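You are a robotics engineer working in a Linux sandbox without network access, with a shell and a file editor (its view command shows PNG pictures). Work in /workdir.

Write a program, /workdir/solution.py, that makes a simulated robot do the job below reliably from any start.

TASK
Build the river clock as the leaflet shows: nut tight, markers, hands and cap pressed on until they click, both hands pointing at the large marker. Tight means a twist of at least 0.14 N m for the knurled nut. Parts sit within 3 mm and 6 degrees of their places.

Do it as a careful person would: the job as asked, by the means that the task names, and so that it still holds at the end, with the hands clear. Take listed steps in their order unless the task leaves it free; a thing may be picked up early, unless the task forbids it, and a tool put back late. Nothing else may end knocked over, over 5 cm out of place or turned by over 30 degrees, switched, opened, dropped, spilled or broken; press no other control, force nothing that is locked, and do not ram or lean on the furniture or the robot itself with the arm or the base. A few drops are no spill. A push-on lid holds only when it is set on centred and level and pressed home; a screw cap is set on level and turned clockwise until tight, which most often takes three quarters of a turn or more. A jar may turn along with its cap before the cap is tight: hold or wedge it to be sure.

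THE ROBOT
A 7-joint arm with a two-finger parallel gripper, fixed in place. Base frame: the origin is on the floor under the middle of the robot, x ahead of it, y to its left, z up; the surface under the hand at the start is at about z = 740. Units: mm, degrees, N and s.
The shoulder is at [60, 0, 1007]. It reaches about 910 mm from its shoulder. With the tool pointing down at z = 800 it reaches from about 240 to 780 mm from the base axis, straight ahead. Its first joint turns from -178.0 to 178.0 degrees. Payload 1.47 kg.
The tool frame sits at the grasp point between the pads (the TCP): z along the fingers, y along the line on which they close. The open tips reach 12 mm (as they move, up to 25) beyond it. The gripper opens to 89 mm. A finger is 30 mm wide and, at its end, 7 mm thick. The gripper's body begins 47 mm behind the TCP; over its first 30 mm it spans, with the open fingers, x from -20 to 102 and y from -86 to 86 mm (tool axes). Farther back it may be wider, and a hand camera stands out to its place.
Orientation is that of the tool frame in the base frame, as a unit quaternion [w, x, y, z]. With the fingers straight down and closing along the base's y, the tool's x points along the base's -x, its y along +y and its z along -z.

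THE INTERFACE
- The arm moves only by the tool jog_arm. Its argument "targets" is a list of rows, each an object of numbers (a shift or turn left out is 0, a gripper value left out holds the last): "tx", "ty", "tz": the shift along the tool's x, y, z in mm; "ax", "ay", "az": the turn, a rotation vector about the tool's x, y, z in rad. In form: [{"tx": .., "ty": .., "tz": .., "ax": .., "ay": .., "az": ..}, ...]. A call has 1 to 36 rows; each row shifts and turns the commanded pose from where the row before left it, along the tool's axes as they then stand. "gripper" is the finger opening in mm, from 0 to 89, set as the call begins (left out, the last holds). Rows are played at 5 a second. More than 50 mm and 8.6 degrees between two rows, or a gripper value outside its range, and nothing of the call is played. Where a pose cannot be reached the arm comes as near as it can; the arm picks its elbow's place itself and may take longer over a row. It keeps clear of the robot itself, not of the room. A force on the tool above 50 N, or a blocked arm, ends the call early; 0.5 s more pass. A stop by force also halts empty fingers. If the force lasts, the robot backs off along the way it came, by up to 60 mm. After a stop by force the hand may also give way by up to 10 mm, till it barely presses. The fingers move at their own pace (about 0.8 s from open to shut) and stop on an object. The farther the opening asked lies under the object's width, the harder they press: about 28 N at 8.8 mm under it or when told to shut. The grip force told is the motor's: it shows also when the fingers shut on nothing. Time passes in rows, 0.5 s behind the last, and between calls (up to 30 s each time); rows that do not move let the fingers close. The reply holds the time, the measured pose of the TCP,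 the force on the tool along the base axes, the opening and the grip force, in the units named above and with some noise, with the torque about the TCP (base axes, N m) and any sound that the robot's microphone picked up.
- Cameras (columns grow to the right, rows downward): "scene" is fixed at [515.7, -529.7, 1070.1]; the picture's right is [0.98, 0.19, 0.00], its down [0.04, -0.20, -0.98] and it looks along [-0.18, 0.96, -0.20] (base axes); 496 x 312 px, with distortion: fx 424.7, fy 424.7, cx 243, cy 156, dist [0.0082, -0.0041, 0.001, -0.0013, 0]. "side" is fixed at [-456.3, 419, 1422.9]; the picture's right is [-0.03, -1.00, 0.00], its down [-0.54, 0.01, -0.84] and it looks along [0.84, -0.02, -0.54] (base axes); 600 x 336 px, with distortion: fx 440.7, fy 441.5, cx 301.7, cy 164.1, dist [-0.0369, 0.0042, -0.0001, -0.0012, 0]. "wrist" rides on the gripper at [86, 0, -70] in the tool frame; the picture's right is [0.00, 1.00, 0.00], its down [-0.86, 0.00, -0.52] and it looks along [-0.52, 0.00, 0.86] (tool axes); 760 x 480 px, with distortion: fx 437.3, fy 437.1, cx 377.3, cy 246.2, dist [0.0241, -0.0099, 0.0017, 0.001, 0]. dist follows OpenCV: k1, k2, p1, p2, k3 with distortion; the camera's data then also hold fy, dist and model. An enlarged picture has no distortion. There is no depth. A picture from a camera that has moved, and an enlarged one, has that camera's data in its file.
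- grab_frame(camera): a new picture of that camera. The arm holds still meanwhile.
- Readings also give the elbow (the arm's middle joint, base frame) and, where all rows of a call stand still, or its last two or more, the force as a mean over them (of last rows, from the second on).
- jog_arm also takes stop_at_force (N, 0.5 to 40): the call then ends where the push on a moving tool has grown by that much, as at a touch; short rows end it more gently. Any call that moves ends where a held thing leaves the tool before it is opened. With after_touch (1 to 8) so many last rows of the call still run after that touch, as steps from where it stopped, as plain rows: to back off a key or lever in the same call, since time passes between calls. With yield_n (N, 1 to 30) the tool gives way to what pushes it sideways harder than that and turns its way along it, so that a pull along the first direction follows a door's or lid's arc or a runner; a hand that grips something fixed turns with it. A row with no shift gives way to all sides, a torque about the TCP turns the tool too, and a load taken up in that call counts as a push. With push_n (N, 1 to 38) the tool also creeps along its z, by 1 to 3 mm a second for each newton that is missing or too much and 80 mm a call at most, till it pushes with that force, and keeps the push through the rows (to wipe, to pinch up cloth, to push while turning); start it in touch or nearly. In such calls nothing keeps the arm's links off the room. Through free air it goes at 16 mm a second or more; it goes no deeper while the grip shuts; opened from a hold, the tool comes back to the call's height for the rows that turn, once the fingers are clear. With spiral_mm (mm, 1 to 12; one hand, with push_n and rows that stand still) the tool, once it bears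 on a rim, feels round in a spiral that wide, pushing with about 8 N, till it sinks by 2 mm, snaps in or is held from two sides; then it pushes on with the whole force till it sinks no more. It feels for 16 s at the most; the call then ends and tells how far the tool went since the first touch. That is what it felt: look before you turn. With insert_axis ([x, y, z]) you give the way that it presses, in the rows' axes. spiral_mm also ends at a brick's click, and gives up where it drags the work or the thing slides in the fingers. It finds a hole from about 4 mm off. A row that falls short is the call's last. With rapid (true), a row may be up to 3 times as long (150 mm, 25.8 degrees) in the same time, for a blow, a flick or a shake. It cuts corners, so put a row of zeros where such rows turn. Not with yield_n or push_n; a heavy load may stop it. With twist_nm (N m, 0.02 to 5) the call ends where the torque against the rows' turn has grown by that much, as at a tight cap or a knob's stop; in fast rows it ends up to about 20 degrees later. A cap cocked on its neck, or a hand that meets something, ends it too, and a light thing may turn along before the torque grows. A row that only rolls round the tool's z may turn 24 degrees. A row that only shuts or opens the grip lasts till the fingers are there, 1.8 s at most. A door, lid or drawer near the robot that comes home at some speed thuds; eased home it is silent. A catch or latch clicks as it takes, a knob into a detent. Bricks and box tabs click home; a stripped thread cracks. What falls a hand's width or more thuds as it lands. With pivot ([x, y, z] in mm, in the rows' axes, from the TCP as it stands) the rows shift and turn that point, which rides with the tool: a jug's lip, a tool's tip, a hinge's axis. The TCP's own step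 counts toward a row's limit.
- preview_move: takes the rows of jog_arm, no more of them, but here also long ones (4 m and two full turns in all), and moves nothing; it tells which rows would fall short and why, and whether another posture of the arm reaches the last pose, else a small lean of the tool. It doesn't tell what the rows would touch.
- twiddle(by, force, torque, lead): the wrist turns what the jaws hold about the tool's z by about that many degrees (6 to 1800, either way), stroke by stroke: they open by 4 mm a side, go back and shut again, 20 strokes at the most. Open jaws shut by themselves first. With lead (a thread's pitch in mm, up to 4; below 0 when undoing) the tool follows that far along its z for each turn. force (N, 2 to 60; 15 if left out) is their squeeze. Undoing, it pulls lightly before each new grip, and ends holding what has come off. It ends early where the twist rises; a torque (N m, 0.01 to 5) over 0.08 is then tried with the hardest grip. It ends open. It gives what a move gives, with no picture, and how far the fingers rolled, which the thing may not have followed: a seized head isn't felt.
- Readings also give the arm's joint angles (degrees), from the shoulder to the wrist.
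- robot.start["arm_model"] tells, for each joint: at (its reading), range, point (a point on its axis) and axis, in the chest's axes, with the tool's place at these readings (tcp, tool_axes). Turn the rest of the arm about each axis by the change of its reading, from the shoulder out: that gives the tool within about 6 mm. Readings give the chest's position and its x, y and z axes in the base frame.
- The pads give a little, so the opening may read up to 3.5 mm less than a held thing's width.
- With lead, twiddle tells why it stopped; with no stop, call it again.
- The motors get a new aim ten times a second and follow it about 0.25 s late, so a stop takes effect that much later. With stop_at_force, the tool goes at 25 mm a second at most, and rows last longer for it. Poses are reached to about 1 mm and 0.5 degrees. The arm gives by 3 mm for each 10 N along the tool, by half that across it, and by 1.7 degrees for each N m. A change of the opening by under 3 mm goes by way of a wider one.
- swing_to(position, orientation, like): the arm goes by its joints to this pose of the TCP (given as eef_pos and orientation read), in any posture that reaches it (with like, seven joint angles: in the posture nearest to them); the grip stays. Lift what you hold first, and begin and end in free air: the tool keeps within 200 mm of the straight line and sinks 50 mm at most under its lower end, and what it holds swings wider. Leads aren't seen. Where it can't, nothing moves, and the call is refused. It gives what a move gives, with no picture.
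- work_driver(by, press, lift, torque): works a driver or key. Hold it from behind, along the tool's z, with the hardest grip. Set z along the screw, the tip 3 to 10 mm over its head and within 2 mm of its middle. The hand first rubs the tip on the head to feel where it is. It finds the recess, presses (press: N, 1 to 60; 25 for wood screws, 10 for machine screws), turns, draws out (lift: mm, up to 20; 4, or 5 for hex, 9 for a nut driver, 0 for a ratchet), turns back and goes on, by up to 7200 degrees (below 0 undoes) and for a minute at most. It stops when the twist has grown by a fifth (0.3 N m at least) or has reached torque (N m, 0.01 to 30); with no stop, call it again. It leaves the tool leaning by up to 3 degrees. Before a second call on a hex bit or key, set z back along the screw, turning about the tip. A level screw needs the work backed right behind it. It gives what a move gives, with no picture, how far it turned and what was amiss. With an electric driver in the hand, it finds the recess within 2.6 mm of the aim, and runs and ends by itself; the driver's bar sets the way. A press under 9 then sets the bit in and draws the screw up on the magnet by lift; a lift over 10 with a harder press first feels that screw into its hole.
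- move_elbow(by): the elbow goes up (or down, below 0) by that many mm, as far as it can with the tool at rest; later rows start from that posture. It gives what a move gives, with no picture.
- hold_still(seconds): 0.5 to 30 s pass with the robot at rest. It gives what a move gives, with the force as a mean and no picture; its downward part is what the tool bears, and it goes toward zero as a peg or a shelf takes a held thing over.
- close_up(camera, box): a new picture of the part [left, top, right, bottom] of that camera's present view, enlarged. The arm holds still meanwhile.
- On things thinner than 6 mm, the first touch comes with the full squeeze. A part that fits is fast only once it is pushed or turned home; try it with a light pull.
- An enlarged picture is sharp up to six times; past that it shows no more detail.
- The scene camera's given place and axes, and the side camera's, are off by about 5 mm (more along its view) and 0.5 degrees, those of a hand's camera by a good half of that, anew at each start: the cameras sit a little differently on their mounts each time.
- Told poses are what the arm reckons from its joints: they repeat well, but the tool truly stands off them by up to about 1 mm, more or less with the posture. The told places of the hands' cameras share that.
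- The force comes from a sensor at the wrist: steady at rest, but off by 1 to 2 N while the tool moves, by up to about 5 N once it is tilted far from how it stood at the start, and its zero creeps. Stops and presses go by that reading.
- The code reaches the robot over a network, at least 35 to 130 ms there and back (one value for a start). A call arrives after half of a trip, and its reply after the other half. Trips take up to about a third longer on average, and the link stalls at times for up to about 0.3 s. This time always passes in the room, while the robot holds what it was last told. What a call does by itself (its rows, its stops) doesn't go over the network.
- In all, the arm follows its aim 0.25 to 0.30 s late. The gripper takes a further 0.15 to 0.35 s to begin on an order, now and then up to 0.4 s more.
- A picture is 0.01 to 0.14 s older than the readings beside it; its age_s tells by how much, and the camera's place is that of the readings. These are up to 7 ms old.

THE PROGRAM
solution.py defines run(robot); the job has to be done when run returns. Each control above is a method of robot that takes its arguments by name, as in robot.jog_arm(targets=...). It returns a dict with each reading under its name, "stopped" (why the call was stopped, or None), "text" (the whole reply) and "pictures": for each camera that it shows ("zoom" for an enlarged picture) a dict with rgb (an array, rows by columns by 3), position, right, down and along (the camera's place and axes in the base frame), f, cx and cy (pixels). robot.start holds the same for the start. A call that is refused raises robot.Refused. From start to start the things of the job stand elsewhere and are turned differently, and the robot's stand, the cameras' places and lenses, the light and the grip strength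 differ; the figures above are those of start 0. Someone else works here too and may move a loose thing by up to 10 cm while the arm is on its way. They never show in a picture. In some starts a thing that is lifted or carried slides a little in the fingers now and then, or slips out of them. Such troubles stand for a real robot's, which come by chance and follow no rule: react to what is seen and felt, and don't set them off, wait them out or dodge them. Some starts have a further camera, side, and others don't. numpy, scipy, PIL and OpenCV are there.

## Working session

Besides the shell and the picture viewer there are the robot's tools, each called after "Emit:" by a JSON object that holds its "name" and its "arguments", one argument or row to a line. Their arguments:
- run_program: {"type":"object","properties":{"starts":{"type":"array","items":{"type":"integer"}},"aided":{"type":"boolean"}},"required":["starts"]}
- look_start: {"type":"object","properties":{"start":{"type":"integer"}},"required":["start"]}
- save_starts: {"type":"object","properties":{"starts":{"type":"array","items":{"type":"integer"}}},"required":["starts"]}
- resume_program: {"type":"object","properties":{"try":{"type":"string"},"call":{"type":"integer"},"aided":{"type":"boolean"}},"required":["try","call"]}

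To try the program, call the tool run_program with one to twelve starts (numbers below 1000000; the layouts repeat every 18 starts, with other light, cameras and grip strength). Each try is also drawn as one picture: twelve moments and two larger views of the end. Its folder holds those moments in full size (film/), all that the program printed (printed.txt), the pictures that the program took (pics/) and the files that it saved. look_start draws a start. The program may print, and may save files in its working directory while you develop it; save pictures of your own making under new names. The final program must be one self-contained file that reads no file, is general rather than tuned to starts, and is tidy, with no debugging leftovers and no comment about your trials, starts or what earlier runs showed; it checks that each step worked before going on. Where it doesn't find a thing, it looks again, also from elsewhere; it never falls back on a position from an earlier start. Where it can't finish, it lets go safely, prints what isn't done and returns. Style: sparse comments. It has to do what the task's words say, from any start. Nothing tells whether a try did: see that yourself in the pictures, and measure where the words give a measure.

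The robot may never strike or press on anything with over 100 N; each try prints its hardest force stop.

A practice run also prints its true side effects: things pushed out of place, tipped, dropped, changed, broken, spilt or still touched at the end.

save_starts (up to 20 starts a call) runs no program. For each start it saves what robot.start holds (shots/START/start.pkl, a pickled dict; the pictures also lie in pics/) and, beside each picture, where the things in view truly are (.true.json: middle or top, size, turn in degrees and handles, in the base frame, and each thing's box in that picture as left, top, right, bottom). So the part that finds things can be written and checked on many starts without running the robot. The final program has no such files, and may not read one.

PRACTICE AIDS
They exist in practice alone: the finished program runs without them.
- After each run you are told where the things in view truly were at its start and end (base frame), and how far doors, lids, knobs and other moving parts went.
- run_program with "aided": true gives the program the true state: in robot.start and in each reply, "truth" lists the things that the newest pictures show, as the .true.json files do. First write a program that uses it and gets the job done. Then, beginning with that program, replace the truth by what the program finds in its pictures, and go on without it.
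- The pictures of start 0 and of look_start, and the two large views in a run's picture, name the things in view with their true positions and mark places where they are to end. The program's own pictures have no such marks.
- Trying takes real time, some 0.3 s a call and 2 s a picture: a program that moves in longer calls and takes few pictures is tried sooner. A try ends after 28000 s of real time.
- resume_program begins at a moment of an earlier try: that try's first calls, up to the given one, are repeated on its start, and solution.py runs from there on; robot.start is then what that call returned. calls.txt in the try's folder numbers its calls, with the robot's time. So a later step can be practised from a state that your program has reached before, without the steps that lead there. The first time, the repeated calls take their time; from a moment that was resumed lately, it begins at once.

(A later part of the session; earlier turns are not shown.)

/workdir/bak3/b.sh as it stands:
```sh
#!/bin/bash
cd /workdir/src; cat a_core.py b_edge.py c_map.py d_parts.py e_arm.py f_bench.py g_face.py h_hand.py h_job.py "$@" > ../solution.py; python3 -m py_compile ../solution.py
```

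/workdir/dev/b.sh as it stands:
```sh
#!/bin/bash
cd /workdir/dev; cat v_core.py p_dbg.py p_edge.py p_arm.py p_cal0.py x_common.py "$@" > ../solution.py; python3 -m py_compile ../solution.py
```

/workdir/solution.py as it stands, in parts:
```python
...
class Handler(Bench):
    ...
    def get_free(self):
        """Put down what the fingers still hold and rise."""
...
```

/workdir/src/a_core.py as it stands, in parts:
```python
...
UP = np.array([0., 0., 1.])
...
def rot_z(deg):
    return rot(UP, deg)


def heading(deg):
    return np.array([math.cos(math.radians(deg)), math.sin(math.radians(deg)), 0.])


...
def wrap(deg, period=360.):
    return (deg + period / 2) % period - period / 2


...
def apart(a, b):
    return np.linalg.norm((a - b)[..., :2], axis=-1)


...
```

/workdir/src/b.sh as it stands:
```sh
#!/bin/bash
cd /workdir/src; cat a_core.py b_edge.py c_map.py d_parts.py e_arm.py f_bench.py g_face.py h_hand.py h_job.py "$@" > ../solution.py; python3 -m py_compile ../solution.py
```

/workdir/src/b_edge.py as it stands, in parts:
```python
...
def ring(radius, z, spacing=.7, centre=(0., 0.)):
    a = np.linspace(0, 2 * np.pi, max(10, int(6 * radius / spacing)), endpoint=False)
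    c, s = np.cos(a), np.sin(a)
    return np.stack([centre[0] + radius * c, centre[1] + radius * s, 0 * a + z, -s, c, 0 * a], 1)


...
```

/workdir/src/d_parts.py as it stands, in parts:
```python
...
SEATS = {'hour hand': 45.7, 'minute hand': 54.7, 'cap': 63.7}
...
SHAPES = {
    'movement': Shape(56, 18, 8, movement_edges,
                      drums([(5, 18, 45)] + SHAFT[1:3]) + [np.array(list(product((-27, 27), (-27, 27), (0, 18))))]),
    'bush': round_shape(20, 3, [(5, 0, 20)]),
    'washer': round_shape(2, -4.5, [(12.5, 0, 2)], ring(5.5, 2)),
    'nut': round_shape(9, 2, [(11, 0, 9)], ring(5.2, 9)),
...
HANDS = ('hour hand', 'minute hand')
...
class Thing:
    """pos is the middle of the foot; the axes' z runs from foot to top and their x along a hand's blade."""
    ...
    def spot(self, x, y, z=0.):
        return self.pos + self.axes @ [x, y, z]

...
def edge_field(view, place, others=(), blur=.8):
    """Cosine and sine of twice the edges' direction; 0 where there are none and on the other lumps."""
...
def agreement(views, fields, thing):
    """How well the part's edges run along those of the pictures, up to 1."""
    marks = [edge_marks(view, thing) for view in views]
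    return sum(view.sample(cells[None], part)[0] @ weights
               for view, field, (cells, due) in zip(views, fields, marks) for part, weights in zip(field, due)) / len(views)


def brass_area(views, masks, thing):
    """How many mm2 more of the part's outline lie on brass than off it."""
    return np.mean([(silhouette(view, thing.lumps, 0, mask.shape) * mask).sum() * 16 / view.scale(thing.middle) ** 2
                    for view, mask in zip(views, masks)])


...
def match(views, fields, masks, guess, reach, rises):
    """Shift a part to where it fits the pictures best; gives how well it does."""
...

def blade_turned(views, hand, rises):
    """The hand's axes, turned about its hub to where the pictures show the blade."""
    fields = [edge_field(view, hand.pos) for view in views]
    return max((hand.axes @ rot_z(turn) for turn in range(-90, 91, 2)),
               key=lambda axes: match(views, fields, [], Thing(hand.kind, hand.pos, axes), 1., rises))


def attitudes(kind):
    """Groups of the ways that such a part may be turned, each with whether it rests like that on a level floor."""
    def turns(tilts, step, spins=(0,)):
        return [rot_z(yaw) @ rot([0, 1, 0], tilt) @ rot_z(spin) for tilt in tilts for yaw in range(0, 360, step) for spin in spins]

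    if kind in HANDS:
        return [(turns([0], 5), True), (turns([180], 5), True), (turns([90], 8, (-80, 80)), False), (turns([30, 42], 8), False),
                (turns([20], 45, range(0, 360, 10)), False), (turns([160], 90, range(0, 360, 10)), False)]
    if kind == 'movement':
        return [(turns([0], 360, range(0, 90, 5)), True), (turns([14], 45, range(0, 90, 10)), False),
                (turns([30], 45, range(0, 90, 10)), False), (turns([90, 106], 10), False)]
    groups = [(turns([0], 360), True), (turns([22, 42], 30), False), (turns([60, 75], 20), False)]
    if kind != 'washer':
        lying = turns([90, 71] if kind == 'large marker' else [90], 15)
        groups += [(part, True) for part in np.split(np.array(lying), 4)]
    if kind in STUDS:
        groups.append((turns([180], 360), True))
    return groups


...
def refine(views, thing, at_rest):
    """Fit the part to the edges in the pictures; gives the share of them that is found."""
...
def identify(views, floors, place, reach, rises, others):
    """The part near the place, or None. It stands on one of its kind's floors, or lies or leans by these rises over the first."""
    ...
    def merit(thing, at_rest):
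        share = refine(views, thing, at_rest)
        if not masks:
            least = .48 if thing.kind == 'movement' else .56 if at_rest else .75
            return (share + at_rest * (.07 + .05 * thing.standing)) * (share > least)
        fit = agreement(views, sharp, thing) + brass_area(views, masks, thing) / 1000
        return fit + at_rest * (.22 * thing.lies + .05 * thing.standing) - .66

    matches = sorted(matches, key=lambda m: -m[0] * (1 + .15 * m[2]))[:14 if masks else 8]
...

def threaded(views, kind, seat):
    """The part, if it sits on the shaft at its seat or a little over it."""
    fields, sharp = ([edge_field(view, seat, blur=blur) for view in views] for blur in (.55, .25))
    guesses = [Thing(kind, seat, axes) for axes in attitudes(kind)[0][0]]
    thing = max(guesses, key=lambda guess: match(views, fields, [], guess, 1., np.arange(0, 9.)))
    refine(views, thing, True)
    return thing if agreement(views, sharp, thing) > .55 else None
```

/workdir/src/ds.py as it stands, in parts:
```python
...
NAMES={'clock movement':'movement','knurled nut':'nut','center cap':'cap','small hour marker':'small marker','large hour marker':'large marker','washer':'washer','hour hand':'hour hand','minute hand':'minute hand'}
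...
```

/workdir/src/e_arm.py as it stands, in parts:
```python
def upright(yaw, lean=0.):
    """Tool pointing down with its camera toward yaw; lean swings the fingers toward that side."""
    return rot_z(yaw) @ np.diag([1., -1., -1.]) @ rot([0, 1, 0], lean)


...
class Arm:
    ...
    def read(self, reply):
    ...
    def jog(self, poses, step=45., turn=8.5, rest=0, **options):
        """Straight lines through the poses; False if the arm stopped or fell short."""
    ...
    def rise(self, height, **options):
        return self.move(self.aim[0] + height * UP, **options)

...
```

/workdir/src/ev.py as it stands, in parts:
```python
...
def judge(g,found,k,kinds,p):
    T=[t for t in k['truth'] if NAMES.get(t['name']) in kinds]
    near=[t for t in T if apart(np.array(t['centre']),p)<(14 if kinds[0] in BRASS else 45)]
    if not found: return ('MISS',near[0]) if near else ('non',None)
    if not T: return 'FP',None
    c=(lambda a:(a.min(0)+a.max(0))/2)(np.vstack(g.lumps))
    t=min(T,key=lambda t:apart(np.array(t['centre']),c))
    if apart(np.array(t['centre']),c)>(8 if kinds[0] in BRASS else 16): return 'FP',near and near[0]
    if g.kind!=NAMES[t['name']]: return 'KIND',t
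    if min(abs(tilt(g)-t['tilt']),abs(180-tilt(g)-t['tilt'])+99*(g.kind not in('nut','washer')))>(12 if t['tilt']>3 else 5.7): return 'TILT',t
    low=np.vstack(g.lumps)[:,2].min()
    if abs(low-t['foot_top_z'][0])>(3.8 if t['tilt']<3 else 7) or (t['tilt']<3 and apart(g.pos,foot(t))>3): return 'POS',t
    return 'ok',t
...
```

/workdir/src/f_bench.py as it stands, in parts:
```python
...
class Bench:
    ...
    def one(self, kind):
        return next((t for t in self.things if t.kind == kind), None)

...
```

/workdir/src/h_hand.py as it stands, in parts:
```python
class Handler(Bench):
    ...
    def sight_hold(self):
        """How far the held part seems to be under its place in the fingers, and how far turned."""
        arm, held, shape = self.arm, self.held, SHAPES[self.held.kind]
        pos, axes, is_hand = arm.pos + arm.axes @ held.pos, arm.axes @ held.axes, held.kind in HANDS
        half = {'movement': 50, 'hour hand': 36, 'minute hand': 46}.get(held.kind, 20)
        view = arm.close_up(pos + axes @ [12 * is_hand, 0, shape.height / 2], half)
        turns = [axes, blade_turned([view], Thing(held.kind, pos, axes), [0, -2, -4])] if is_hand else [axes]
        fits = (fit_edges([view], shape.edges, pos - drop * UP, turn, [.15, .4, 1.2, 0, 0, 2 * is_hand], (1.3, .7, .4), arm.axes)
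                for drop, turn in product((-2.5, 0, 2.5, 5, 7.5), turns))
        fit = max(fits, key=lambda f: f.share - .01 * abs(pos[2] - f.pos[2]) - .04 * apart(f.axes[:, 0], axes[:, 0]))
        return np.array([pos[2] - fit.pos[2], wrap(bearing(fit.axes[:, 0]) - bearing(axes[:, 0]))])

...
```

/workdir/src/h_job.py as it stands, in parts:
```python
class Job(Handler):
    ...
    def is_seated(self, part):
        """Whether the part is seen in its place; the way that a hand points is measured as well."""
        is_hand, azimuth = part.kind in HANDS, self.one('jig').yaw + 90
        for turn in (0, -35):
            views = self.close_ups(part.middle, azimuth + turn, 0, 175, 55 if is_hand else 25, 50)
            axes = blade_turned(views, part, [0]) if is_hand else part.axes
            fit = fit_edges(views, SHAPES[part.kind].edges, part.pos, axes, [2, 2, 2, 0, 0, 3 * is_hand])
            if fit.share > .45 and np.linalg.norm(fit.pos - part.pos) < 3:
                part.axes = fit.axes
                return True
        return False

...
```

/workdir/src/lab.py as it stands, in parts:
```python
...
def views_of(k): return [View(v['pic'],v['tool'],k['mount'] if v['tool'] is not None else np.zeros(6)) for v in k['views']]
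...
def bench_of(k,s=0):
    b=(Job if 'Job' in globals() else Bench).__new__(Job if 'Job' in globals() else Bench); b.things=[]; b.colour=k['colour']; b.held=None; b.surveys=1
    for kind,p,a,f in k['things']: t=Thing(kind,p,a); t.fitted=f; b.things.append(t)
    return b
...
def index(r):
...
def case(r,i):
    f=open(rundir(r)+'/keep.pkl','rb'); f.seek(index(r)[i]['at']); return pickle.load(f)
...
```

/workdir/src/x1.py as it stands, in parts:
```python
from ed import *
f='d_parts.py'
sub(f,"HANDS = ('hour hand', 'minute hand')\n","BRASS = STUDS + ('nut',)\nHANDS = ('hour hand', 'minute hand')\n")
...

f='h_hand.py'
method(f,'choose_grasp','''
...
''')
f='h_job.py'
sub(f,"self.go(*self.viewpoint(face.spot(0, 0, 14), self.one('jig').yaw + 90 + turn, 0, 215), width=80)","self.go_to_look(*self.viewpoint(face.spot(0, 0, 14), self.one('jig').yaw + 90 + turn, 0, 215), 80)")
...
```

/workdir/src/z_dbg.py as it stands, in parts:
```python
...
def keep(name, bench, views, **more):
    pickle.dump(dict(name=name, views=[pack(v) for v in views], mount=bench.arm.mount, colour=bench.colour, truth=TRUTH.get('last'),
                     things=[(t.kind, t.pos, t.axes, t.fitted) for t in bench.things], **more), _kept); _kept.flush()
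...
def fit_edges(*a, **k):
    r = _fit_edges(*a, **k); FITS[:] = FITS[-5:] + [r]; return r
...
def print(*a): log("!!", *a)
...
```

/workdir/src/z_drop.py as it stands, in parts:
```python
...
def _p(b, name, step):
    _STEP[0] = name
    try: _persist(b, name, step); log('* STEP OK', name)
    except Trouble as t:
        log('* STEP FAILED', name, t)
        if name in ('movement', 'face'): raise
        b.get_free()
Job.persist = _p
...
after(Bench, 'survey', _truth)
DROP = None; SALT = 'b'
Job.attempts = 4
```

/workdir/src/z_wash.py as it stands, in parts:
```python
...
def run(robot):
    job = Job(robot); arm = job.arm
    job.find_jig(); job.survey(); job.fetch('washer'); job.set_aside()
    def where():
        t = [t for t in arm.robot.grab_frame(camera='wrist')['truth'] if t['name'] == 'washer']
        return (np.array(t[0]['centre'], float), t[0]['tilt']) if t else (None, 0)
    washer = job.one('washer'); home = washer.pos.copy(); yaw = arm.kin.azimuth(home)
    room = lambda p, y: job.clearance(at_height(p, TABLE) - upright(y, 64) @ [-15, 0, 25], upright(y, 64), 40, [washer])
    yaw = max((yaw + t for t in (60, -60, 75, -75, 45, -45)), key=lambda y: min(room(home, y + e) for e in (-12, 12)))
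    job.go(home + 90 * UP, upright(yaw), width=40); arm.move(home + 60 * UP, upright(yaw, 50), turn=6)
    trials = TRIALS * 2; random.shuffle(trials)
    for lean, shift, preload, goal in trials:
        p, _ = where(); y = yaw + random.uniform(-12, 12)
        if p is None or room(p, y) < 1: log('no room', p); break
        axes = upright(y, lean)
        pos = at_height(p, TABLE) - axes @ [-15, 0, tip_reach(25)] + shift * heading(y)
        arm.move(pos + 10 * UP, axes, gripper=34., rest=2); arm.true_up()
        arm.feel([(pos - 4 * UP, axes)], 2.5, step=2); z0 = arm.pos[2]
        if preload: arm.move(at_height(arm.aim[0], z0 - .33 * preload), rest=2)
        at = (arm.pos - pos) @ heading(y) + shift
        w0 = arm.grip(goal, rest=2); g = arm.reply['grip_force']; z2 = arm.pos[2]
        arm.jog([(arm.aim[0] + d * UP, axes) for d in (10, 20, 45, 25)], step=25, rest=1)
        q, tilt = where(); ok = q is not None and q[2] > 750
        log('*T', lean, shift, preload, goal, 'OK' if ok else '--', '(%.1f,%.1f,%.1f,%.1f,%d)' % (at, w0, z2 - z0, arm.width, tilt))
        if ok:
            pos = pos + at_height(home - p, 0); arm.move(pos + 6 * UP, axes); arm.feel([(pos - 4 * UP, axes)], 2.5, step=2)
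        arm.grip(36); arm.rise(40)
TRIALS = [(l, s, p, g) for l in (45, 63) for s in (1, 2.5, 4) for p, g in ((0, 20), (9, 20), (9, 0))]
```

```bash
cd /workdir/src; python3 - <<'EOF'
s=open('d_parts.py').read()
a=s.index("def blade_turned("); b=s.index("def attitudes(")
s=s[:a]+'''def blade_turns(views, hand, rises, span=90):
    """The likeliest axes for a hand whose hub is in place; the grain and the river's shores can look like a blade too."""
    fields, turns = [edge_field(view, hand.pos) for view in views], [hand.axes @ rot_z(turn) for turn in range(-span, span + 1, 2)]
    scores = np.array([match(views, fields, [], Thing(hand.kind, hand.pos, axes), 1., rises) for axes in turns])
    peaks = np.flatnonzero(scores == ndimage.maximum_filter1d(scores, 11))
    return [turns[k] for k in sorted(peaks, key=lambda k: -scores[k])[:3]]


'''+s[b:]
a=s.index("def threaded(")
s=s[:a]+'''def threaded(views, kind, seat):
    """The part, if it sits on the shaft at its seat or a little over it."""
    fields, sharp = ([edge_field(view, seat, blur=blur) for view in views] for blur in (.55, .25))
    rises = np.arange(0, 9.)
    guesses = [Thing(kind, seat, axes) for axes in (blade_turns(views, Thing(kind, seat), rises, 180) if kind in HANDS else [np.eye(3)])]
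    for guess in guesses:
        match(views, fields, [], guess, 1., rises)
    thing = max(guesses, key=lambda guess: refine(views, guess, True))
    return thing if agreement(views, sharp, thing) > .5 else None
'''
s=s.replace("""            return (share + at_rest * (.07 + .05 * thing.standing)) * (share > least)
        fit = agreement(views, sharp, thing) + brass_area(views, masks, thing) / 1000
        return fit + at_rest * (.22 * thing.lies + .05 * thing.standing) - .66
""","""            return (share + at_rest * (.07 + .05 * thing.standing)) * (share > least and fit > .3)
        return fit + brass_area(views, masks, thing) / 1000 + at_rest * (.22 * thing.lies + .05 * thing.standing) - .66
""").replace("""        share = refine(views, thing, at_rest)
        if not masks:""","""        share, fit = refine(views, thing, at_rest), agreement(views, sharp, thing)
        if not masks:""")
open('d_parts.py','w').write(s)
s=open('h_hand.py').read()
s=s.replace("[axes, blade_turned([view], Thing(held.kind, pos, axes), [0, -2, -4])]","[axes, blade_turns([view], Thing(held.kind, pos, axes), [0, -2, -4])[0]]")
open('h_hand.py','w').write(s)
s=open('h_job.py').read()
s=s.replace("""            axes = blade_turned(views, part, [0]) if is_hand else part.axes
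            fit = fit_edges(views, SHAPES[part.kind].edges, part.pos, axes, [2, 2, 2, 0, 0, 3 * is_hand])
""","""            fit = max((fit_edges(views, SHAPES[part.kind].edges, part.pos, axes, [2, 2, 2, 0, 0, 3 * is_hand])
                       for axes in (blade_turns(views, part, [0]) if is_hand else [part.axes])), key=lambda f: f.share)
""")
open('h_job.py','w').write(s)
EOF
cat > ev7.py <<'EOF'
from ev import *
G=identify.__globals__; _a=G['agreement']; LOG=[]
def ag(*a):
    LOG.append(_a(*a)); return LOG[-1]
G['agreement']=ag
part=int(sys.argv[1])
for d in sorted(glob.glob('/workdir/runs/0[45]*'))[part::4]:
    r=os.path.basename(d)
    if r[:3]<'044' or r[:3]>'054' or not os.path.exists(d+'/keep.pkl'): continue
    out=[]
    for i,k in enumerate(index(r)):
        if not k['truth']: continue
        fitted=[t[0] for t in k['things'] if t[3]]
        if k['name']=='is_seated' and k['things'][-1][0] in SEATS: kind=k['things'][-1][0]; sign='+'
        elif k['name']=='look_at_shaft' and 'large marker' in fitted: kind=[s for s in SEATS if s not in fitted][0]; sign='-'
        else: continue
        k=case(r,i); V=views_of(k); b=bench_of(k); seat=b.one('movement').spot(0,0,SEATS[kind]); t0=time.process_time(); f=threaded(V,kind,seat)
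        T=[t for t in k['truth'] if NAMES.get(t['name'])==kind]
        out.append('%s%s %.2f'%(sign,kind[0],LOG[-1])+(' z%.1f'%(f.pos[2]-seat[2])+(' e%.0f'%wrap(f.yaw-T[0]['yaw']-90) if kind in HANDS and T else '') if f else ''))
    if out: print(r[9:],*out,sep=' | ',flush=True)
EOF
export OMP_NUM_THREADS=1 OPENBLAS_NUM_THREADS=1; (timeout 560 python3 ev7.py 0 > e0.txt 2>&1 & timeout 560 python3 ev7.py 1 > e1.txt 2>&1; wait); cat e0.txt e1.txt
```

```text
166 | -h 0.11 | +h 0.64 z0.7 e0 | -m 0.21 | +m 0.70 z0.1 e0 | -c 0.07 | +c 0.70 z1.1
177 | -h 0.17 | +h 0.64 z0.3 e0 | -m 0.23 | +m 0.70 z0.4 e-0 | -c 0.10 | +c 0.68 z0.8
164 | -h 0.10 | +h 0.64 z0.1 e0 | -m 0.24 | +m 0.69 z0.6 e0 | -c 0.07 | +c 0.67 z0.4
169 | -h 0.10 | +h 0.62 z0.5 e0 | -m 0.18 | +m 0.68 z0.5 e0 | -c 0.10 | +c 0.69 z0.9
175 | -h 0.11 | +h 0.63 z0.3 e-0 | -m 0.18 | +m 0.71 z0.9 e0 | -c 0.13 | -c 0.13 | +c 0.69 z0.5
184 | -h 0.14 | +h 0.66 z0.1 e-0 | -m 0.15 | +m 0.71 z-0.2 e0 | -c 0.13 | +c 0.70 z0.6
187 | +h 0.62 z0.0 e-0 | +m 0.71 z-0.3 e-0
204 | -h 0.12 | -h 0.10 | +h 0.66 z0.3 e-1 | -m 0.19 | +m 0.69 z0.5 e-0 | -c 0.12 | +c 0.68 z1.0
170 | -h 0.10 | +h 0.62 z1.0 e-0 | -m 0.19 | +m 0.70 z1.0 e-0 | -c 0.11 | +c 0.65 z1.2
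165 | -h 0.14 | +h 0.65 z0.6 e-0 | -m 0.24 | -m 0.19 | +m 0.69 z0.7 e-0 | -c 0.10 | +c 0.67 z1.1
172 | -h 0.16 | +h 0.64 z0.4 e-1 | -m 0.19 | +m 0.70 z0.8 e-0 | -c 0.14 | +c 0.66 z1.3
179 | -h 0.08 | +h 0.63 z0.4 e0 | -m 0.19 | +m 0.69 z0.1 e0 | -c 0.07 | +c 0.68 z1.1
188 | -h 0.16 | +h 0.63 z1.0 e-0 | -m 0.25 | +m 0.70 z0.4 e-0 | -c 0.15 | +c 0.68 z1.0
190 | -h 0.13 | -h 0.57 z3.3 e-0 | -h 0.56 z3.1 e-0 | -h 0.61 z2.1 e0 | -h 0.60 z3.0 e1 | -h 0.60 z1.9 e0 | -h 0.59 z2.9 e-0 | +m 0.69 z0.7 e0 | -h 0.41 | -h 0.40 | +c 0.66 z1.8
205 | -h 0.15 | +h 0.63 z0.9 e-0 | -m 0.20 | +m 0.69 z0.7 e0 | -c 0.13 | +c 0.68 z1.4
```

```bash
cd /workdir/src; sed -i "s/return thing if agreement(views, sharp, thing) > .5 else None/return thing if agreement(views, sharp, thing) > .45 else None/" d_parts.py
python3 - <<'EOF'
s=open('z_drop.py').read()
s=s.replace("if name in ('movement', 'face'): raise\n        b.get_free()","raise").replace("DROP = None; SALT = 'b'","DROP = ['washer', 'nut', 'marker at 6', 'marker at 12', 'hour hand', 'minute hand', 'cap']; SALT = 'c'")
open('z_drop.py','w').write(s)
EOF
./b.sh z_dbg.py z_drop.py; python3 -m pyflakes ../solution.py 2>/dev/null | head; cat ../rep.sh
```

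```text
#!/bin/bash
cd /workdir; n=$(ls runs | tail -1 | cut -c1-3); date
for d in runs/${n}_*; do echo "${d#runs/}: $(grep "^!!\|^\* twist\|locate False\|seated False" $d/log.txt 2>/dev/null | sed 's/the arm stopped on its way: stopped in row [0-9]*: //; s/; the commanded.*//; s/^\* //; s/\(locate False [a-z ]*\).*/\1/' | cut -c1-110 | tr '\n' '|') $(cat $d/printed.txt | tr '\n' '|' | cut -c1-600)"; done
```

Emit:
{"name": "run_program", "arguments": {
  "starts": [183,186,191,196],
  "aided": true
}}

```text
start 183: the program ran to its end; ended at 290 s after 152 calls; force stops 0; side effects: none; picture: runs/059_start183/film.png
truly, at the start (base frame, mm): clock movement middle [739.0, 33.0, 774.0], turned -40.0 degrees; clock face middle [340.0, 561.0, 771.0], turned -6.0 degrees; washer middle [651.0, 70.0, 767.0], turned -135.0 degrees; large hour marker middle [483.0, 191.0, 748.0], turned 19.0 degrees; small hour marker middle [459.0, 162.0, 748.0], turned 14.0 degrees; small hour marker middle [552.0, 237.0, 748.0], turned -169.0 degrees; small hour marker middle [481.0, 130.0, 748.0], turned 25.0 degrees; knurled nut middle [609.0, 271.0, 744.0], turned 175.0 degrees; hour hand middle [651.0, 155.0, 744.0], turned 9.0 degrees; minute hand middle [714.0, 231.0, 744.0], turned 5.0 degrees; center cap middle [674.0, 288.0, 745.0], turned 116.0 degrees; drilled block middle [594.0, 127.0, 753.0], turned -45.0 degrees
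truly, at the end (base frame, mm): clock movement middle [485.0, 386.0, 786.0], turned -45.0 degrees; clock face middle [489.0, 390.0, 777.0], turned -45.0 degrees; washer middle [579.0, 239.0, 741.0], turned -96.0 degrees; large hour marker middle [483.0, 191.0, 748.0], turned 19.0 degrees; small hour marker middle [459.0, 162.0, 748.0], turned 14.0 degrees; small hour marker middle [552.0, 237.0, 748.0], turned -169.0 degrees; small hour marker middle [481.0, 130.0, 748.0], turned 25.0 degrees; knurled nut middle [609.0, 271.0, 744.0], turned 175.0 degrees; hour hand middle [651.0, 155.0, 744.0], turned 9.0 degrees; minute hand middle [714.0, 231.0, 744.0], turned 5.0 degrees; center cap middle [674.0, 288.0, 745.0], turned 116.0 degrees; drilled block middle [594.0, 127.0, 753.0], turned -45.0 degrees; leaflet middle [657.0, 570.0, 873.0], turned -45.0 degrees

start 186: the program ran to its end; ended at 1144 s after 621 calls; force stops 0; side effects: none; picture: runs/059_start186/film.png
truly, at the start (base frame, mm): clock movement middle [532.0, 261.0, 774.0], turned 167.0 degrees; clock face middle [196.0, 541.0, 771.0], turned -55.0 degrees; washer middle [545.0, 35.0, 767.0], turned -135.0 degrees; large hour marker middle [374.0, 110.0, 748.0], turned 80.0 degrees; small hour marker middle [296.0, 236.0, 748.0], turned 80.0 degrees; small hour marker middle [545.0, 108.0, 748.0], turned 166.0 degrees; small hour marker middle [403.0, 38.0, 748.0], turned 25.0 degrees; knurled nut middle [463.0, 229.0, 744.0], turned -131.0 degrees; hour hand middle [592.0, 186.0, 744.0], turned -36.0 degrees; minute hand middle [628.0, 121.0, 744.0], turned -18.0 degrees; center cap middle [486.0, 173.0, 745.0], turned -70.0 degrees; leaflet middle [608.0,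 436.0, 873.0], turned -51.0 degrees; drilled block middle [488.0, 92.0, 753.0], turned -45.0 degrees
truly, at the end (base frame, mm): clock movement middle [379.0, 350.0, 786.0], turned -135.0 degrees; clock face middle [383.0, 354.0, 777.0], turned -46.0 degrees; washer middle [545.0, 35.0, 767.0], turned -135.0 degrees; large hour marker middle [424.0, 393.0, 785.0], turned -22.0 degrees; small hour marker middle [422.0, 305.0, 785.0], turned 70.0 degrees; small hour marker middle [335.0, 307.0, 785.0], turned -179.0 degrees; small hour marker middle [336.0, 394.0, 785.0], turned 62.0 degrees; knurled nut middle [379.0, 350.0, 788.0], turned 127.0 degrees; hour hand middle [390.0, 360.0, 802.0], turned -45.0 degrees; minute hand middle [395.0, 365.0, 811.0], turned -46.0 degrees; center cap middle [379.0, 350.0, 820.0], turned 137.0 degrees; leaflet middle [608.0, 436.0, 873.0], turned -51.0 degrees; drying rest middle [192.0, 538.0, 752.0], turned -67.0 degrees; drilled block middle [488.0, 92.0, 753.0], turned -45.0 degrees

start 191: the program ran to its end; ended at 314 s after 167 calls; force stops 0; side effects: none; picture: runs/059_start191/film.png
truly, at the start (base frame, mm): clock movement middle [643.0, 101.0, 774.0], turned 128.0 degrees; clock face middle [278.0, 497.0, 771.0], turned -27.0 degrees; washer middle [600.0, 44.0, 767.0], turned -136.0 degrees; large hour marker middle [447.0, 82.0, 748.0], turned -163.0 degrees; small hour marker middle [455.0, 198.0, 748.0], turned 98.0 degrees; small hour marker middle [585.0, -10.0, 748.0], turned -163.0 degrees; small hour marker middle [517.0, 41.0, 748.0], turned 18.0 degrees; knurled nut middle [556.0, 241.0, 744.0], turned -118.0 degrees; hour hand middle [628.0, 253.0, 744.0],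 turned 24.0 degrees; minute hand middle [759.0, 242.0, 744.0], turned -52.0 degrees; center cap middle [542.0, 301.0, 745.0], turned 145.0 degrees; drilled block middle [543.0, 102.0, 753.0], turned -46.0 degrees; drying rest middle [276.0, 492.0, 752.0], turned -39.0 degrees; leaflet middle [548.0, 563.0, 873.0], turned -40.0 degrees
truly, at the end (base frame, mm): clock movement middle [414.0, 386.0, 786.0], turned 135.0 degrees; clock face middle [417.0, 391.0, 777.0], turned -45.0 degrees; washer middle [448.0, 327.0, 785.0], turned -132.0 degrees; large hour marker middle [447.0, 82.0, 748.0], turned -163.0 degrees; small hour marker middle [455.0, 198.0, 748.0], turned 98.0 degrees; small hour marker middle [585.0, -10.0, 748.0], turned -163.0 degrees; small hour marker middle [517.0, 41.0, 748.0], turned 18.0 degrees; knurled nut middle [556.0, 241.0, 744.0], turned -118.0 degrees; hour hand middle [628.0, 253.0, 744.0], turned 24.0 degrees; minute hand middle [759.0, 242.0, 744.0], turned -52.0 degrees; center cap middle [542.0, 301.0, 745.0], turned 145.0 degrees; leaflet middle [548.0, 563.0, 873.0], turned -40.0 degrees; drying rest middle [276.0, 492.0, 752.0], turned -39.0 degrees; drilled block middle [543.0, 102.0, 753.0], turned -46.0 degrees

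start 196: the program ran to its end; ended at 451 s after 220 calls; force stops 0; side effects: none; picture: runs/059_start196/film.png
truly, at the start (base frame, mm): clock movement middle [645.0, 103.0, 774.0], turned 37.0 degrees; clock face middle [313.0, 674.0, 771.0], turned -25.0 degrees; washer middle [616.0, 176.0, 767.0], turned -135.0 degrees; large hour marker middle [532.0, 260.0, 758.0], turned -135.0 degrees; small hour marker middle [426.0, 287.0, 748.0], turned -16.0 degrees; small hour marker middle [701.0, 231.0, 748.0], turned -62.0 degrees; small hour marker middle [466.0, 254.0, 748.0], turned 88.0 degrees; knurled nut middle [639.0, 398.0, 744.0], turned 148.0 degrees; hour hand middle [650.0, 326.0, 744.0], turned -84.0 degrees; minute hand middle [753.0, 403.0, 744.0], turned -16.0 degrees; center cap middle [532.0, 343.0, 745.0], turned -136.0 degrees; drilled block middle [559.0, 233.0, 753.0], turned -45.0 degrees
truly, at the end (base frame, mm): clock movement middle [449.0, 492.0, 786.0], turned 45.0 degrees; clock face middle [453.0, 497.0, 777.0], turned -46.0 degrees; washer middle [454.0, 476.0, 785.0], turned 180.0 degrees; large hour marker middle [532.0, 260.0, 758.0], turned -135.0 degrees; small hour marker middle [426.0, 287.0, 748.0], turned -16.0 degrees; small hour marker middle [701.0, 231.0, 748.0], turned -62.0 degrees; small hour marker middle [466.0, 254.0, 748.0], turned 88.0 degrees; knurled nut middle [639.0, 398.0, 744.0], turned 148.0 degrees; hour hand middle [650.0, 326.0, 744.0], turned -84.0 degrees; minute hand middle [753.0, 403.0, 744.0], turned -16.0 degrees; center cap middle [532.0, 343.0, 745.0], turned -136.0 degrees; leaflet middle [645.0, 659.0, 873.0], turned -45.0 degrees; drying rest middle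 [310.0, 669.0, 752.0], turned -37.0 degrees; drilled block middle [559.0, 233.0, 753.0], turned -45.0 degrees
```

```bash
cd /workdir/runs; for s in 183 191 196 186; do echo "== $s"; awk '/STEP OK face/{f=1} f' 059_start$s/log.txt | grep '^\*\|^!!' | grep -v '^\* face\|^\* shaft' | cut -c1-150 | head -24; done
```

```text
== 183
* STEP OK face
* washer on False 0.43
* locate True washer 650.5,70.3,765.2 80.5 axis 0.0,0.0,1.0 TRUE-est 0.5,-0.3,0.8 yaw -135.0 tilt 0
* hold washer -0.7,0.0,20.5 slide,turn 1.3,0.0 TRUE-est 0.6,-0.4,0.8 yaw -135.0 tilt 0
* took washer 650.5,70.3,786.2 yaw 405 lean 0 w 25/38
* DROPPED washer 9 21
!! washer: dropped
* tilted washer [579.0, 237.0, 741.0] 180 [740.0, 742.0]
* washer on False 0.48
* locate True washer 577.6,237.2,738.9 0.0 axis 0.0,0.0,1.0 TRUE-est 1.4,-0.2,1.1 yaw -105.0 tilt 180
!! washer: the fingers missed the washer
* tilted washer [579.0, 237.0, 741.0] 180 [740.0, 742.0]
* washer on False 0.46
* locate True washer 578.4,237.5,738.6 0.0 axis 0.0,0.0,1.0 TRUE-est 0.6,-0.5,1.4 yaw -103.0 tilt 180
!! washer: the fingers missed the washer
* washer on False 0.45
* locate True washer 578.7,237.7,739.0 0.0 axis 0.0,0.0,1.0 
!! washer: the fingers missed the washer
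* STEP FAILED washer 4 attempts at the washer failed
!! Stopped: 4 attempts at the washer failed. Not done: washer, nut, marker at 3, marker at 6, marker at 9, marker at 12, hour hand, minute hand, cap.
== 191
* STEP OK face
* washer on False 0.57
* locate True washer 599.5,43.3,765.7 0.0 axis 0.0,0.0,1.0 TRUE-est 0.5,0.7,0.3 yaw -136.0 tilt 0
* hold washer -0.2,-0.0,20.6 slide,turn 1.3,0.0 TRUE-est 0.7,0.6,0.3 yaw -136.0 tilt 0
* took washer 599.5,43.3,786.8 yaw 405 lean 0 w 25/38
* DROPPED washer 17 24
!! washer: dropped
* washer on False 0.56
* locate False washer 349.1,427.2,784.0 0.0 axis 0.0,0.0,1.0 TRUE-est 99.9,-102.2,0.0 yaw -135.0 tilt 0
* locate True washer 447.7,323.7,783.4 127.2 axis 0.0,0.0,1.0 TRUE-est 1.3,1.3,0.6 yaw -135.0 tilt 0
!! washer: the fingers missed the washer
* washer on False 0.56
* locate True washer 447.4,324.1,784.1 99.2 axis 0.1,0.1,1.0 TRUE-est 0.6,1.9,-0.1 yaw -134.0 tilt 0
!! washer: the fingers missed the washer
* washer on False 0.56
* locate True washer 446.3,325.9,782.9 0.0 axis 0.0,0.0,1.0 TRUE-est 0.7,1.1,1.1 yaw -134.0 tilt 0
!! washer: the fingers missed the washer
* STEP FAILED washer 4 attempts at the washer failed
!! Stopped: 4 attempts at the washer failed. Not done: washer, nut, marker at 3, marker at 6, marker at 9, marker at 12, hour hand, minute hand, cap.
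== 196
* STEP OK face
* washer on False 0.24
* locate True washer 616.1,176.1,765.8 0.0 axis 0.0,0.0,1.0 TRUE-est -0.1,-0.1,0.2 yaw -135.0 tilt 0
* hold washer 0.2,-0.0,21.1 slide,turn 1.0,0.0 TRUE-est -0.0,-0.2,0.2 yaw -135.0 tilt 1
* took washer 616.1,176.1,786.9 yaw 405 lean 0 w 25/38
* DROPPED washer 16 21
!! washer: dropped
* washer on False 0.26
* locate False washer 384.6,534.0,784.2 0.0 axis 0.0,0.0,1.0 TRUE-est 80.4,-71.0,-0.2 yaw -135.0 tilt 0
* locate True washer 465.5,462.3,783.9 0.0 axis 0.0,0.0,1.0 TRUE-est -0.5,0.7,0.1 yaw -135.0 tilt 0
!! washer: the fingers missed the washer
* washer on False 0.24
* locate False washer 388.6,532.0,784.2 0.0 axis 0.0,0.0,1.0 TRUE-est 78.4,-69.0,-0.2 yaw -138.0 tilt 0
* locate False washer 449.1,492.2,783.9 45.0 axis 0.0,0.0,1.0 TRUE-est 17.9,-29.2,0.1 yaw -138.0 tilt 0
* locate False washer 386.6,536.0,784.2 0.0 axis 0.0,0.0,1.0 TRUE-est 80.4,-73.0,-0.2 yaw -138.0 tilt 0
* locate True washer 467.1,463.0,783.4 0.0 axis 0.0,0.0,1.0 TRUE-est -0.1,0.0,0.6 yaw -138.0 tilt 0
!! washer: the fingers missed the washer
* washer on False 0.25
* locate False washer 386.6,534.0,784.2 0.0 axis 0.0,0.0,1.0 TRUE-est 82.4,-71.0,-0.2 yaw -140.0 tilt 0
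* locate True washer 469.1,462.9,783.6 0.0 axis 0.0,0.0,1.0 TRUE-est -0.1,0.1,0.4 yaw -140.0 tilt 0
* hold washer -16.3,0.0,23.6 slide,turn 2.0,0.0 TRUE-est 0.2,1.1,0.4 yaw -140.0 tilt 0
* took washer 470.2,457.5,811.8 yaw 101 lean 45 w 24/38
!! washer: the arm stopped on its way: stopped in row 9: the held thing left the tool; the commanded pose is now the measured one
* STEP FAILED washer 4 attempts at the washer failed
== 186
* STEP OK face
* washer on True 0.69
* STEP OK washer
* nut height None
* locate True nut 463.4,228.3,739.9 0.0 axis 0.0,0.0,1.0 TRUE-est -0.4,0.7,0.1 yaw -131.0 tilt 0
* hold nut 0.4,-0.0,27.5 slide,turn 2.4,0.0 TRUE-est -0.2,-0.6,0.1 yaw -131.0 tilt 0
* took nut 463.4,228.3,767.5 yaw 29 lean 0 w 22/35
* DROPPED nut 18 19
!! nut: dropped
* nut height 40.131126518946644
* twist 0.170
* nut height 34.77137605433268
* STEP OK nut
* locate True small marker 296.9,235.8,740.5 0.0 axis 0.0,0.0,1.0 TRUE-est -0.9,0.2,-0.5 yaw 80.0 tilt 0
!! marker at 3: the fingers missed the small marker
* tilted small hour marker [251.0, 273.0, 746.0] 90 [738.0, 755.0]
* locate True small marker 257.9,267.6,747.8 -73.7 axis -0.8,0.6,-0.1 TRUE-est -6.9,5.4,-9.8 yaw 49.0 tilt 90
* hold small marker -22.9,0.0,19.2 slide,turn 7.8,0.0 TRUE-est -6.0,5.3,-10.8 yaw 50.0 tilt 90
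* took small marker 239.8,282.5,767.0 yaw 141 lean 0 w 12/25
* locate True small marker 376.2,283.9,784.6 0.0 axis 0.0,0.0,1.0 TRUE-est -0.2,0.1,-0.6 yaw 68.0 tilt 0
* hold small marker -0.2,-0.0,34.5 slide,turn -0.3,0.0 TRUE-est 0.1,-0.3,-0.6 yaw 68.0 tilt 0
* took small marker 376.2,283.9,819.2 yaw 42 lean 0 w 12/25
* hold small marker -0.2,-0.0,34.5 slide,turn 2.5,0.0 TRUE-est 0.1,-0.4,-0.7 yaw 69.0 tilt 0
* lowered 0.1 snap
```

```bash
cd /workdir/runs; for s in 183 191 196; do echo "== $s"; awk '/DROPPED/{f=1} f' 059_start$s/log.txt | grep -B3 'fingers missed\|took washer' | cut -c1-150 | sed 's/ j [-0-9,]*//' | head -14; done; grep -h '^\*T 45' 05[5-8]*/log.txt | grep -v 'lean' | sort
```

```text
== 183
 #105 196 _jog<feel 572.8,235.7,767.4 y25.0,44.8 d 0.1,0.7,3.8 F 0.0,-0.1,-0.1 T 0.01,-0.01,0.01 w 38.0 0 stopped in row 5: 
 #106 197 _jog<feel 573.0,235.3,767.4 y24.5,45.0 d 0.3,0.3,3.8 F 0.2,0.0,0.2 T 0.00,0.03,0.01 w 38.0 0 stopped in row 2: TOU
 #107 199 _jog<grip 573.5,235.2,769.6 y24.5,45.2 d 0.5,-0.1,2.2 F -0.1,-0.2,1.9 T 0.03,0.00,0.04 w 19.9 0
!! washer: the fingers missed the washer
--
 #126 238 _jog<feel 573.3,235.8,767.5 y24.4,44.9 d -0.1,0.6,3.9 F 0.1,0.2,0.0 T -0.03,0.01,-0.02 w 38.4 0 stopped in row 5:
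 #127 240 _jog<feel 573.5,235.6,767.5 y24.5,45.0 d 0.1,0.4,3.9 F 0.0,0.1,-0.1 T -0.01,-0.03,0.00 w 38.4 0 stopped in row 2:
 #128 241 _jog<grip 574.2,235.6,769.5 y24.5,45.3 d 0.7,0.0,2.0 F 0.4,-0.3,1.4 T 0.00,-0.05,0.02 w 19.6 0
!! washer: the fingers missed the washer
--
 #147 282 _jog<feel 573.5,234.9,767.5 y24.5,44.8 d -0.2,-0.5,3.9 F -0.4,0.0,0.4 T -0.01,-0.01,0.00 w 38.0 0 stopped in row 5
 #148 283 _jog<feel 573.5,235.2,767.4 y24.5,45.3 d -0.2,-0.2,3.8 F -0.5,0.1,0.3 T -0.01,-0.03,-0.03 w 38.0 0 stopped in row 
 #149 285 _jog<grip 574.0,235.4,769.5 y24.5,45.5 d 0.5,0.2,2.1 F 0.0,-0.1,1.9 T 0.05,-0.05,0.01 w 18.8 0
!! washer: the fingers missed the washer
== 191
 #117 217 _jog<go 443.8,319.9,816.8 y39.8,44.9 d 0.4,-0.3,0.2 F -0.6,-1.1,-0.8 T 0.19,-0.15,0.03 w 38.0 0
 #118 219 _jog<feel 443.2,320.7,811.1 y39.8,44.9 d -0.2,0.5,3.5 F -0.5,-1.3,-0.4 T 0.20,-0.15,0.04 w 38.0 0 stopped in row 5:
 #119 220 _jog<grip 443.6,321.2,813.1 y39.8,45.3 d 0.4,0.5,2.0 F -0.9,-0.8,1.1 T 0.22,-0.16,0.03 w 17.7 0
!! washer: the fingers missed the washer
--
 #141 263 _jog<feel 447.5,324.0,807.8 y44.7,0.1 d 0.1,-0.2,3.7 F 0.0,-0.1,0.6 T 0.03,0.01,-0.02 w 38.0 0 stopped in row 2: TOUC
 #142 264 _jog<take 447.3,324.1,808.9 y44.7,0.1 d -0.2,0.1,0.1 F -0.2,0.3,-0.4 T -0.04,-0.03,0.00 w 38.0 0
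 #143 265 _jog<grip 447.5,324.3,809.4 y44.7,-0.3 d 0.0,0.3,0.6 F -0.2,0.2,0.5 T 0.03,-0.03,-0.01 w 0.0 22
!! washer: the fingers missed the washer
--
 #161 305 _jog<feel 441.7,323.0,811.5 y40.3,44.8 d -0.4,0.6,3.9 F -0.7,-0.9,-0.7 T 0.19,-0.18,-0.01 w 38.4 0 stopped in ro
 #162 306 _jog<feel 442.6,322.1,811.0 y40.4,45.3 d 0.5,-0.3,3.4 F -0.8,-1.7,0.0 T 0.21,-0.16,0.04 w 38.4 0 stopped in row 
 #163 308 _jog<grip 442.7,322.5,813.0 y40.3,45.5 d 0.1,0.4,2.0 F -0.8,-0.9,1.6 T 0.22,-0.22,0.00 w 19.6 1
!! washer: the fingers missed the washer
== 196
 #121 229 _jog<feel 466.5,457.3,811.4 y93.6,45.0 d 0.6,0.4,3.6 F -1.1,-0.1,-1.2 T 0.17,-0.10,-0.10 w 38.1 0 stopped in row 
 #122 230 _jog<feel 466.5,457.2,811.4 y94.2,45.1 d 0.6,0.3,3.6 F -1.6,0.2,-1.1 T 0.17,-0.13,-0.11 w 38.1 0 stopped in row 2
 #123 232 _jog<grip 466.4,457.5,813.4 y94.2,45.2 d -0.1,0.3,2.0 F -1.5,-0.1,0.4 T 0.22,-0.10,-0.12 w 19.2 0
!! washer: the fingers missed the washer
--
 #179 363 _jog<go 468.0,457.4,816.3 y101.3,44.6 d -0.1,-0.2,-0.3 F -0.9,-0.7,-1.6 T 0.25,-0.06,-0.10 w 38.1 0
 #180 365 _jog<feel 467.3,457.6,811.3 y101.4,45.1 d -0.8,-0.0,3.5 F -1.5,-0.9,-0.7 T 0.22,-0.08,-0.13 w 38.1 0 stopped in ro
 #181 366 _jog<grip 467.4,458.0,813.2 y101.4,45.2 d 0.1,0.4,1.9 F -1.9,-0.6,0.4 T 0.28,-0.09,-0.12 w 18.9 0
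!! washer: the fingers missed the washer
--
 #213 442 _jog<grip 469.9,457.9,811.8 y101.2,44.9 d -0.1,0.3,0.5 F -1.0,-0.7,0.1 T 0.23,0.01,-0.05 w 23.3 10
* hold washer -16.3,0.0,23.6 slide,turn 2.0,0.0 TRUE-est 0.2,1.1,0.4 yaw -140.0 tilt 0
 #215 444 _jog<take 470.7,457.2,824.9 y101.2,44.9 d 0.7,-0.4,-0.4 F -0.6,-0.4,-1.4 T 0.19,-0.03,-0.06 w 23.3 10
* took washer 470.2,457.5,811.8 yaw 101 lean 45 w 24/38
*T 45 1 0 20 OK (0.2,22.9,0.2,22.9,0)
*T 45 1 0 20 OK (1.2,23.2,0.4,23.2,0)
*T 45 1 9 0 OK (0.7,22.9,0.3,22.9,0)
*T 45 1 9 0 OK (0.7,22.9,0.3,22.9,1)
*T 45 1 9 20 -- (0.1,23.6,0.3,19.2,0)
*T 45 1 9 20 OK (0.6,23.2,0.4,23.2,0)
*T 45 2.5 0 20 -- (2.9,20.5,1.5,20.1,0)
*T 45 2.5 0 20 OK (2.0,23.1,0.3,23.1,0)
*T 45 2.5 0 20 OK (2.2,22.9,0.3,22.9,0)
*T 45 2.5 9 0 -- (2.1,0.0,1.2,0.0,0)
*T 45 2.5 9 0 OK (2.4,23.2,0.3,22.9,0)
*T 45 2.5 9 20 OK (2.7,23.2,0.5,23.2,1)
*T 45 2.5 9 20 OK (3.0,23.2,0.3,22.9,0)
*T 45 4 0 20 -- (3.9,23.2,0.5,19.5,0)
*T 45 4 0 20 OK (4.1,23.2,0.4,23.2,0)
*T 45 4 9 0 -- (4.4,0.0,1.1,0.0,0)
*T 45 4 9 0 -- (4.8,0.0,1.5,0.0,0)
*T 45 4 9 20 -- (3.7,23.2,0.3,19.2,0)
*T 45 4 9 20 OK (3.9,23.2,0.3,23.2,0)
```

```bash
cd /workdir/src; cat > ev8.py <<'EOF'
from ev import *
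ON=[];OFF=[]
for d in sorted(glob.glob('/workdir/runs/0[45]*')):
    r=os.path.basename(d)
    if r[:3]<'042' or r[:3] in('055','056','057','058') or not os.path.exists(d+'/keep.pkl'): continue
    for i,k in enumerate(index(r)):
        kinds=[t[0] for t in k['things'] if t[3]]
        if k['name']!='look_at_shaft' or 'washer' in kinds or not k['truth']: continue
        k=case(r,i); views=views_of(k); movement=bench_of(k).one('movement'); foot=movement.spot(0,0,32)
        if any(t['name']=='knurled nut' and apart(np.array(t['centre']),movement.pos)<14 for t in k['truth']): continue
        fit = fit_edges(views, lambda _: ring(12.5, 2), foot, np.eye(3), [1, 1, 1, 0, 0, 0], (2, 1.2, .6, .4))
        ag=agreement(views,[edge_field(v,foot,blur=.25) for v in views],Thing('washer',fit.pos))
        on=any(t['name']=='washer' and apart(np.array(t['centre']),movement.pos)<4 and t['foot_top_z'][0]<786 for t in k['truth'])
        (ON if on else OFF).append((round(float(ag),2),round(fit.share,2),r[9:]))
print('on',len(ON),sorted(ON)[:8],sorted(s[1] for s in ON)[:5]); print('off',len(OFF),sorted(OFF)[-8:],sorted(s[1] for s in OFF)[-8:])
EOF
export OMP_NUM_THREADS=1 OPENBLAS_NUM_THREADS=1; nohup python3 ev8.py > e0.txt 2>&1 &
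cd /workdir/src; python3 - <<'EOF'
s=open('z_wash.py').read()
s=s.replace("trials = TRIALS * 2;","trials = TRIALS * 4;")
s=s.replace("+ shift * heading(y)\n","+ shift * heading(y)\n        side = random.uniform(-1.2, 1.2); pos = pos + side * heading(y + 90) + random.uniform(-.7, .7) * heading(y)\n").replace("gripper=34.","gripper=38.")
s=s.replace("at = (arm.pos - pos) @ heading(y) + shift","at = (arm.pos + axes @ [-15, 0, 25] - p) @ heading(y)")
s=s.replace("arm.jog([(arm.aim[0] + d * UP, axes) for d in (10, 20, 45, 25)], step=25, rest=1)","p0 = arm.aim[0]; arm.jog([(p0 + d * UP, axes) for d in (10, 20, 60)] + [(p0 + 70 * UP - 80 * heading(y), upright(y + 15, lean)), (p0 + 60 * UP, axes), (p0 + 25 * UP, axes)] * (w0 > 21), step=25, rest=1) if w0 > 21 else arm.rise(25)")
s=s.replace("'(%.1f,%.1f,%.1f,%.1f,%d)' % (at, w0, z2 - z0, arm.width, tilt)","'(%.1f,%.1f,%.1f,%.1f,%d)' % (at, w0, z2 - z0, arm.width, tilt), 'side %.1f' % side")
s=s[:s.index("TRIALS = [")]+"TRIALS = [(63, 2, 8, 20), (63, 2, 8, 0), (63, 2, 0, 20), (45, 1.5, 10, 20), (55, 2, 10, 17)]\n"
open('z_wash.py','w').write(s)
EOF
./b.sh z_dbg.py z_wash.py
```

```text
(no output)
```

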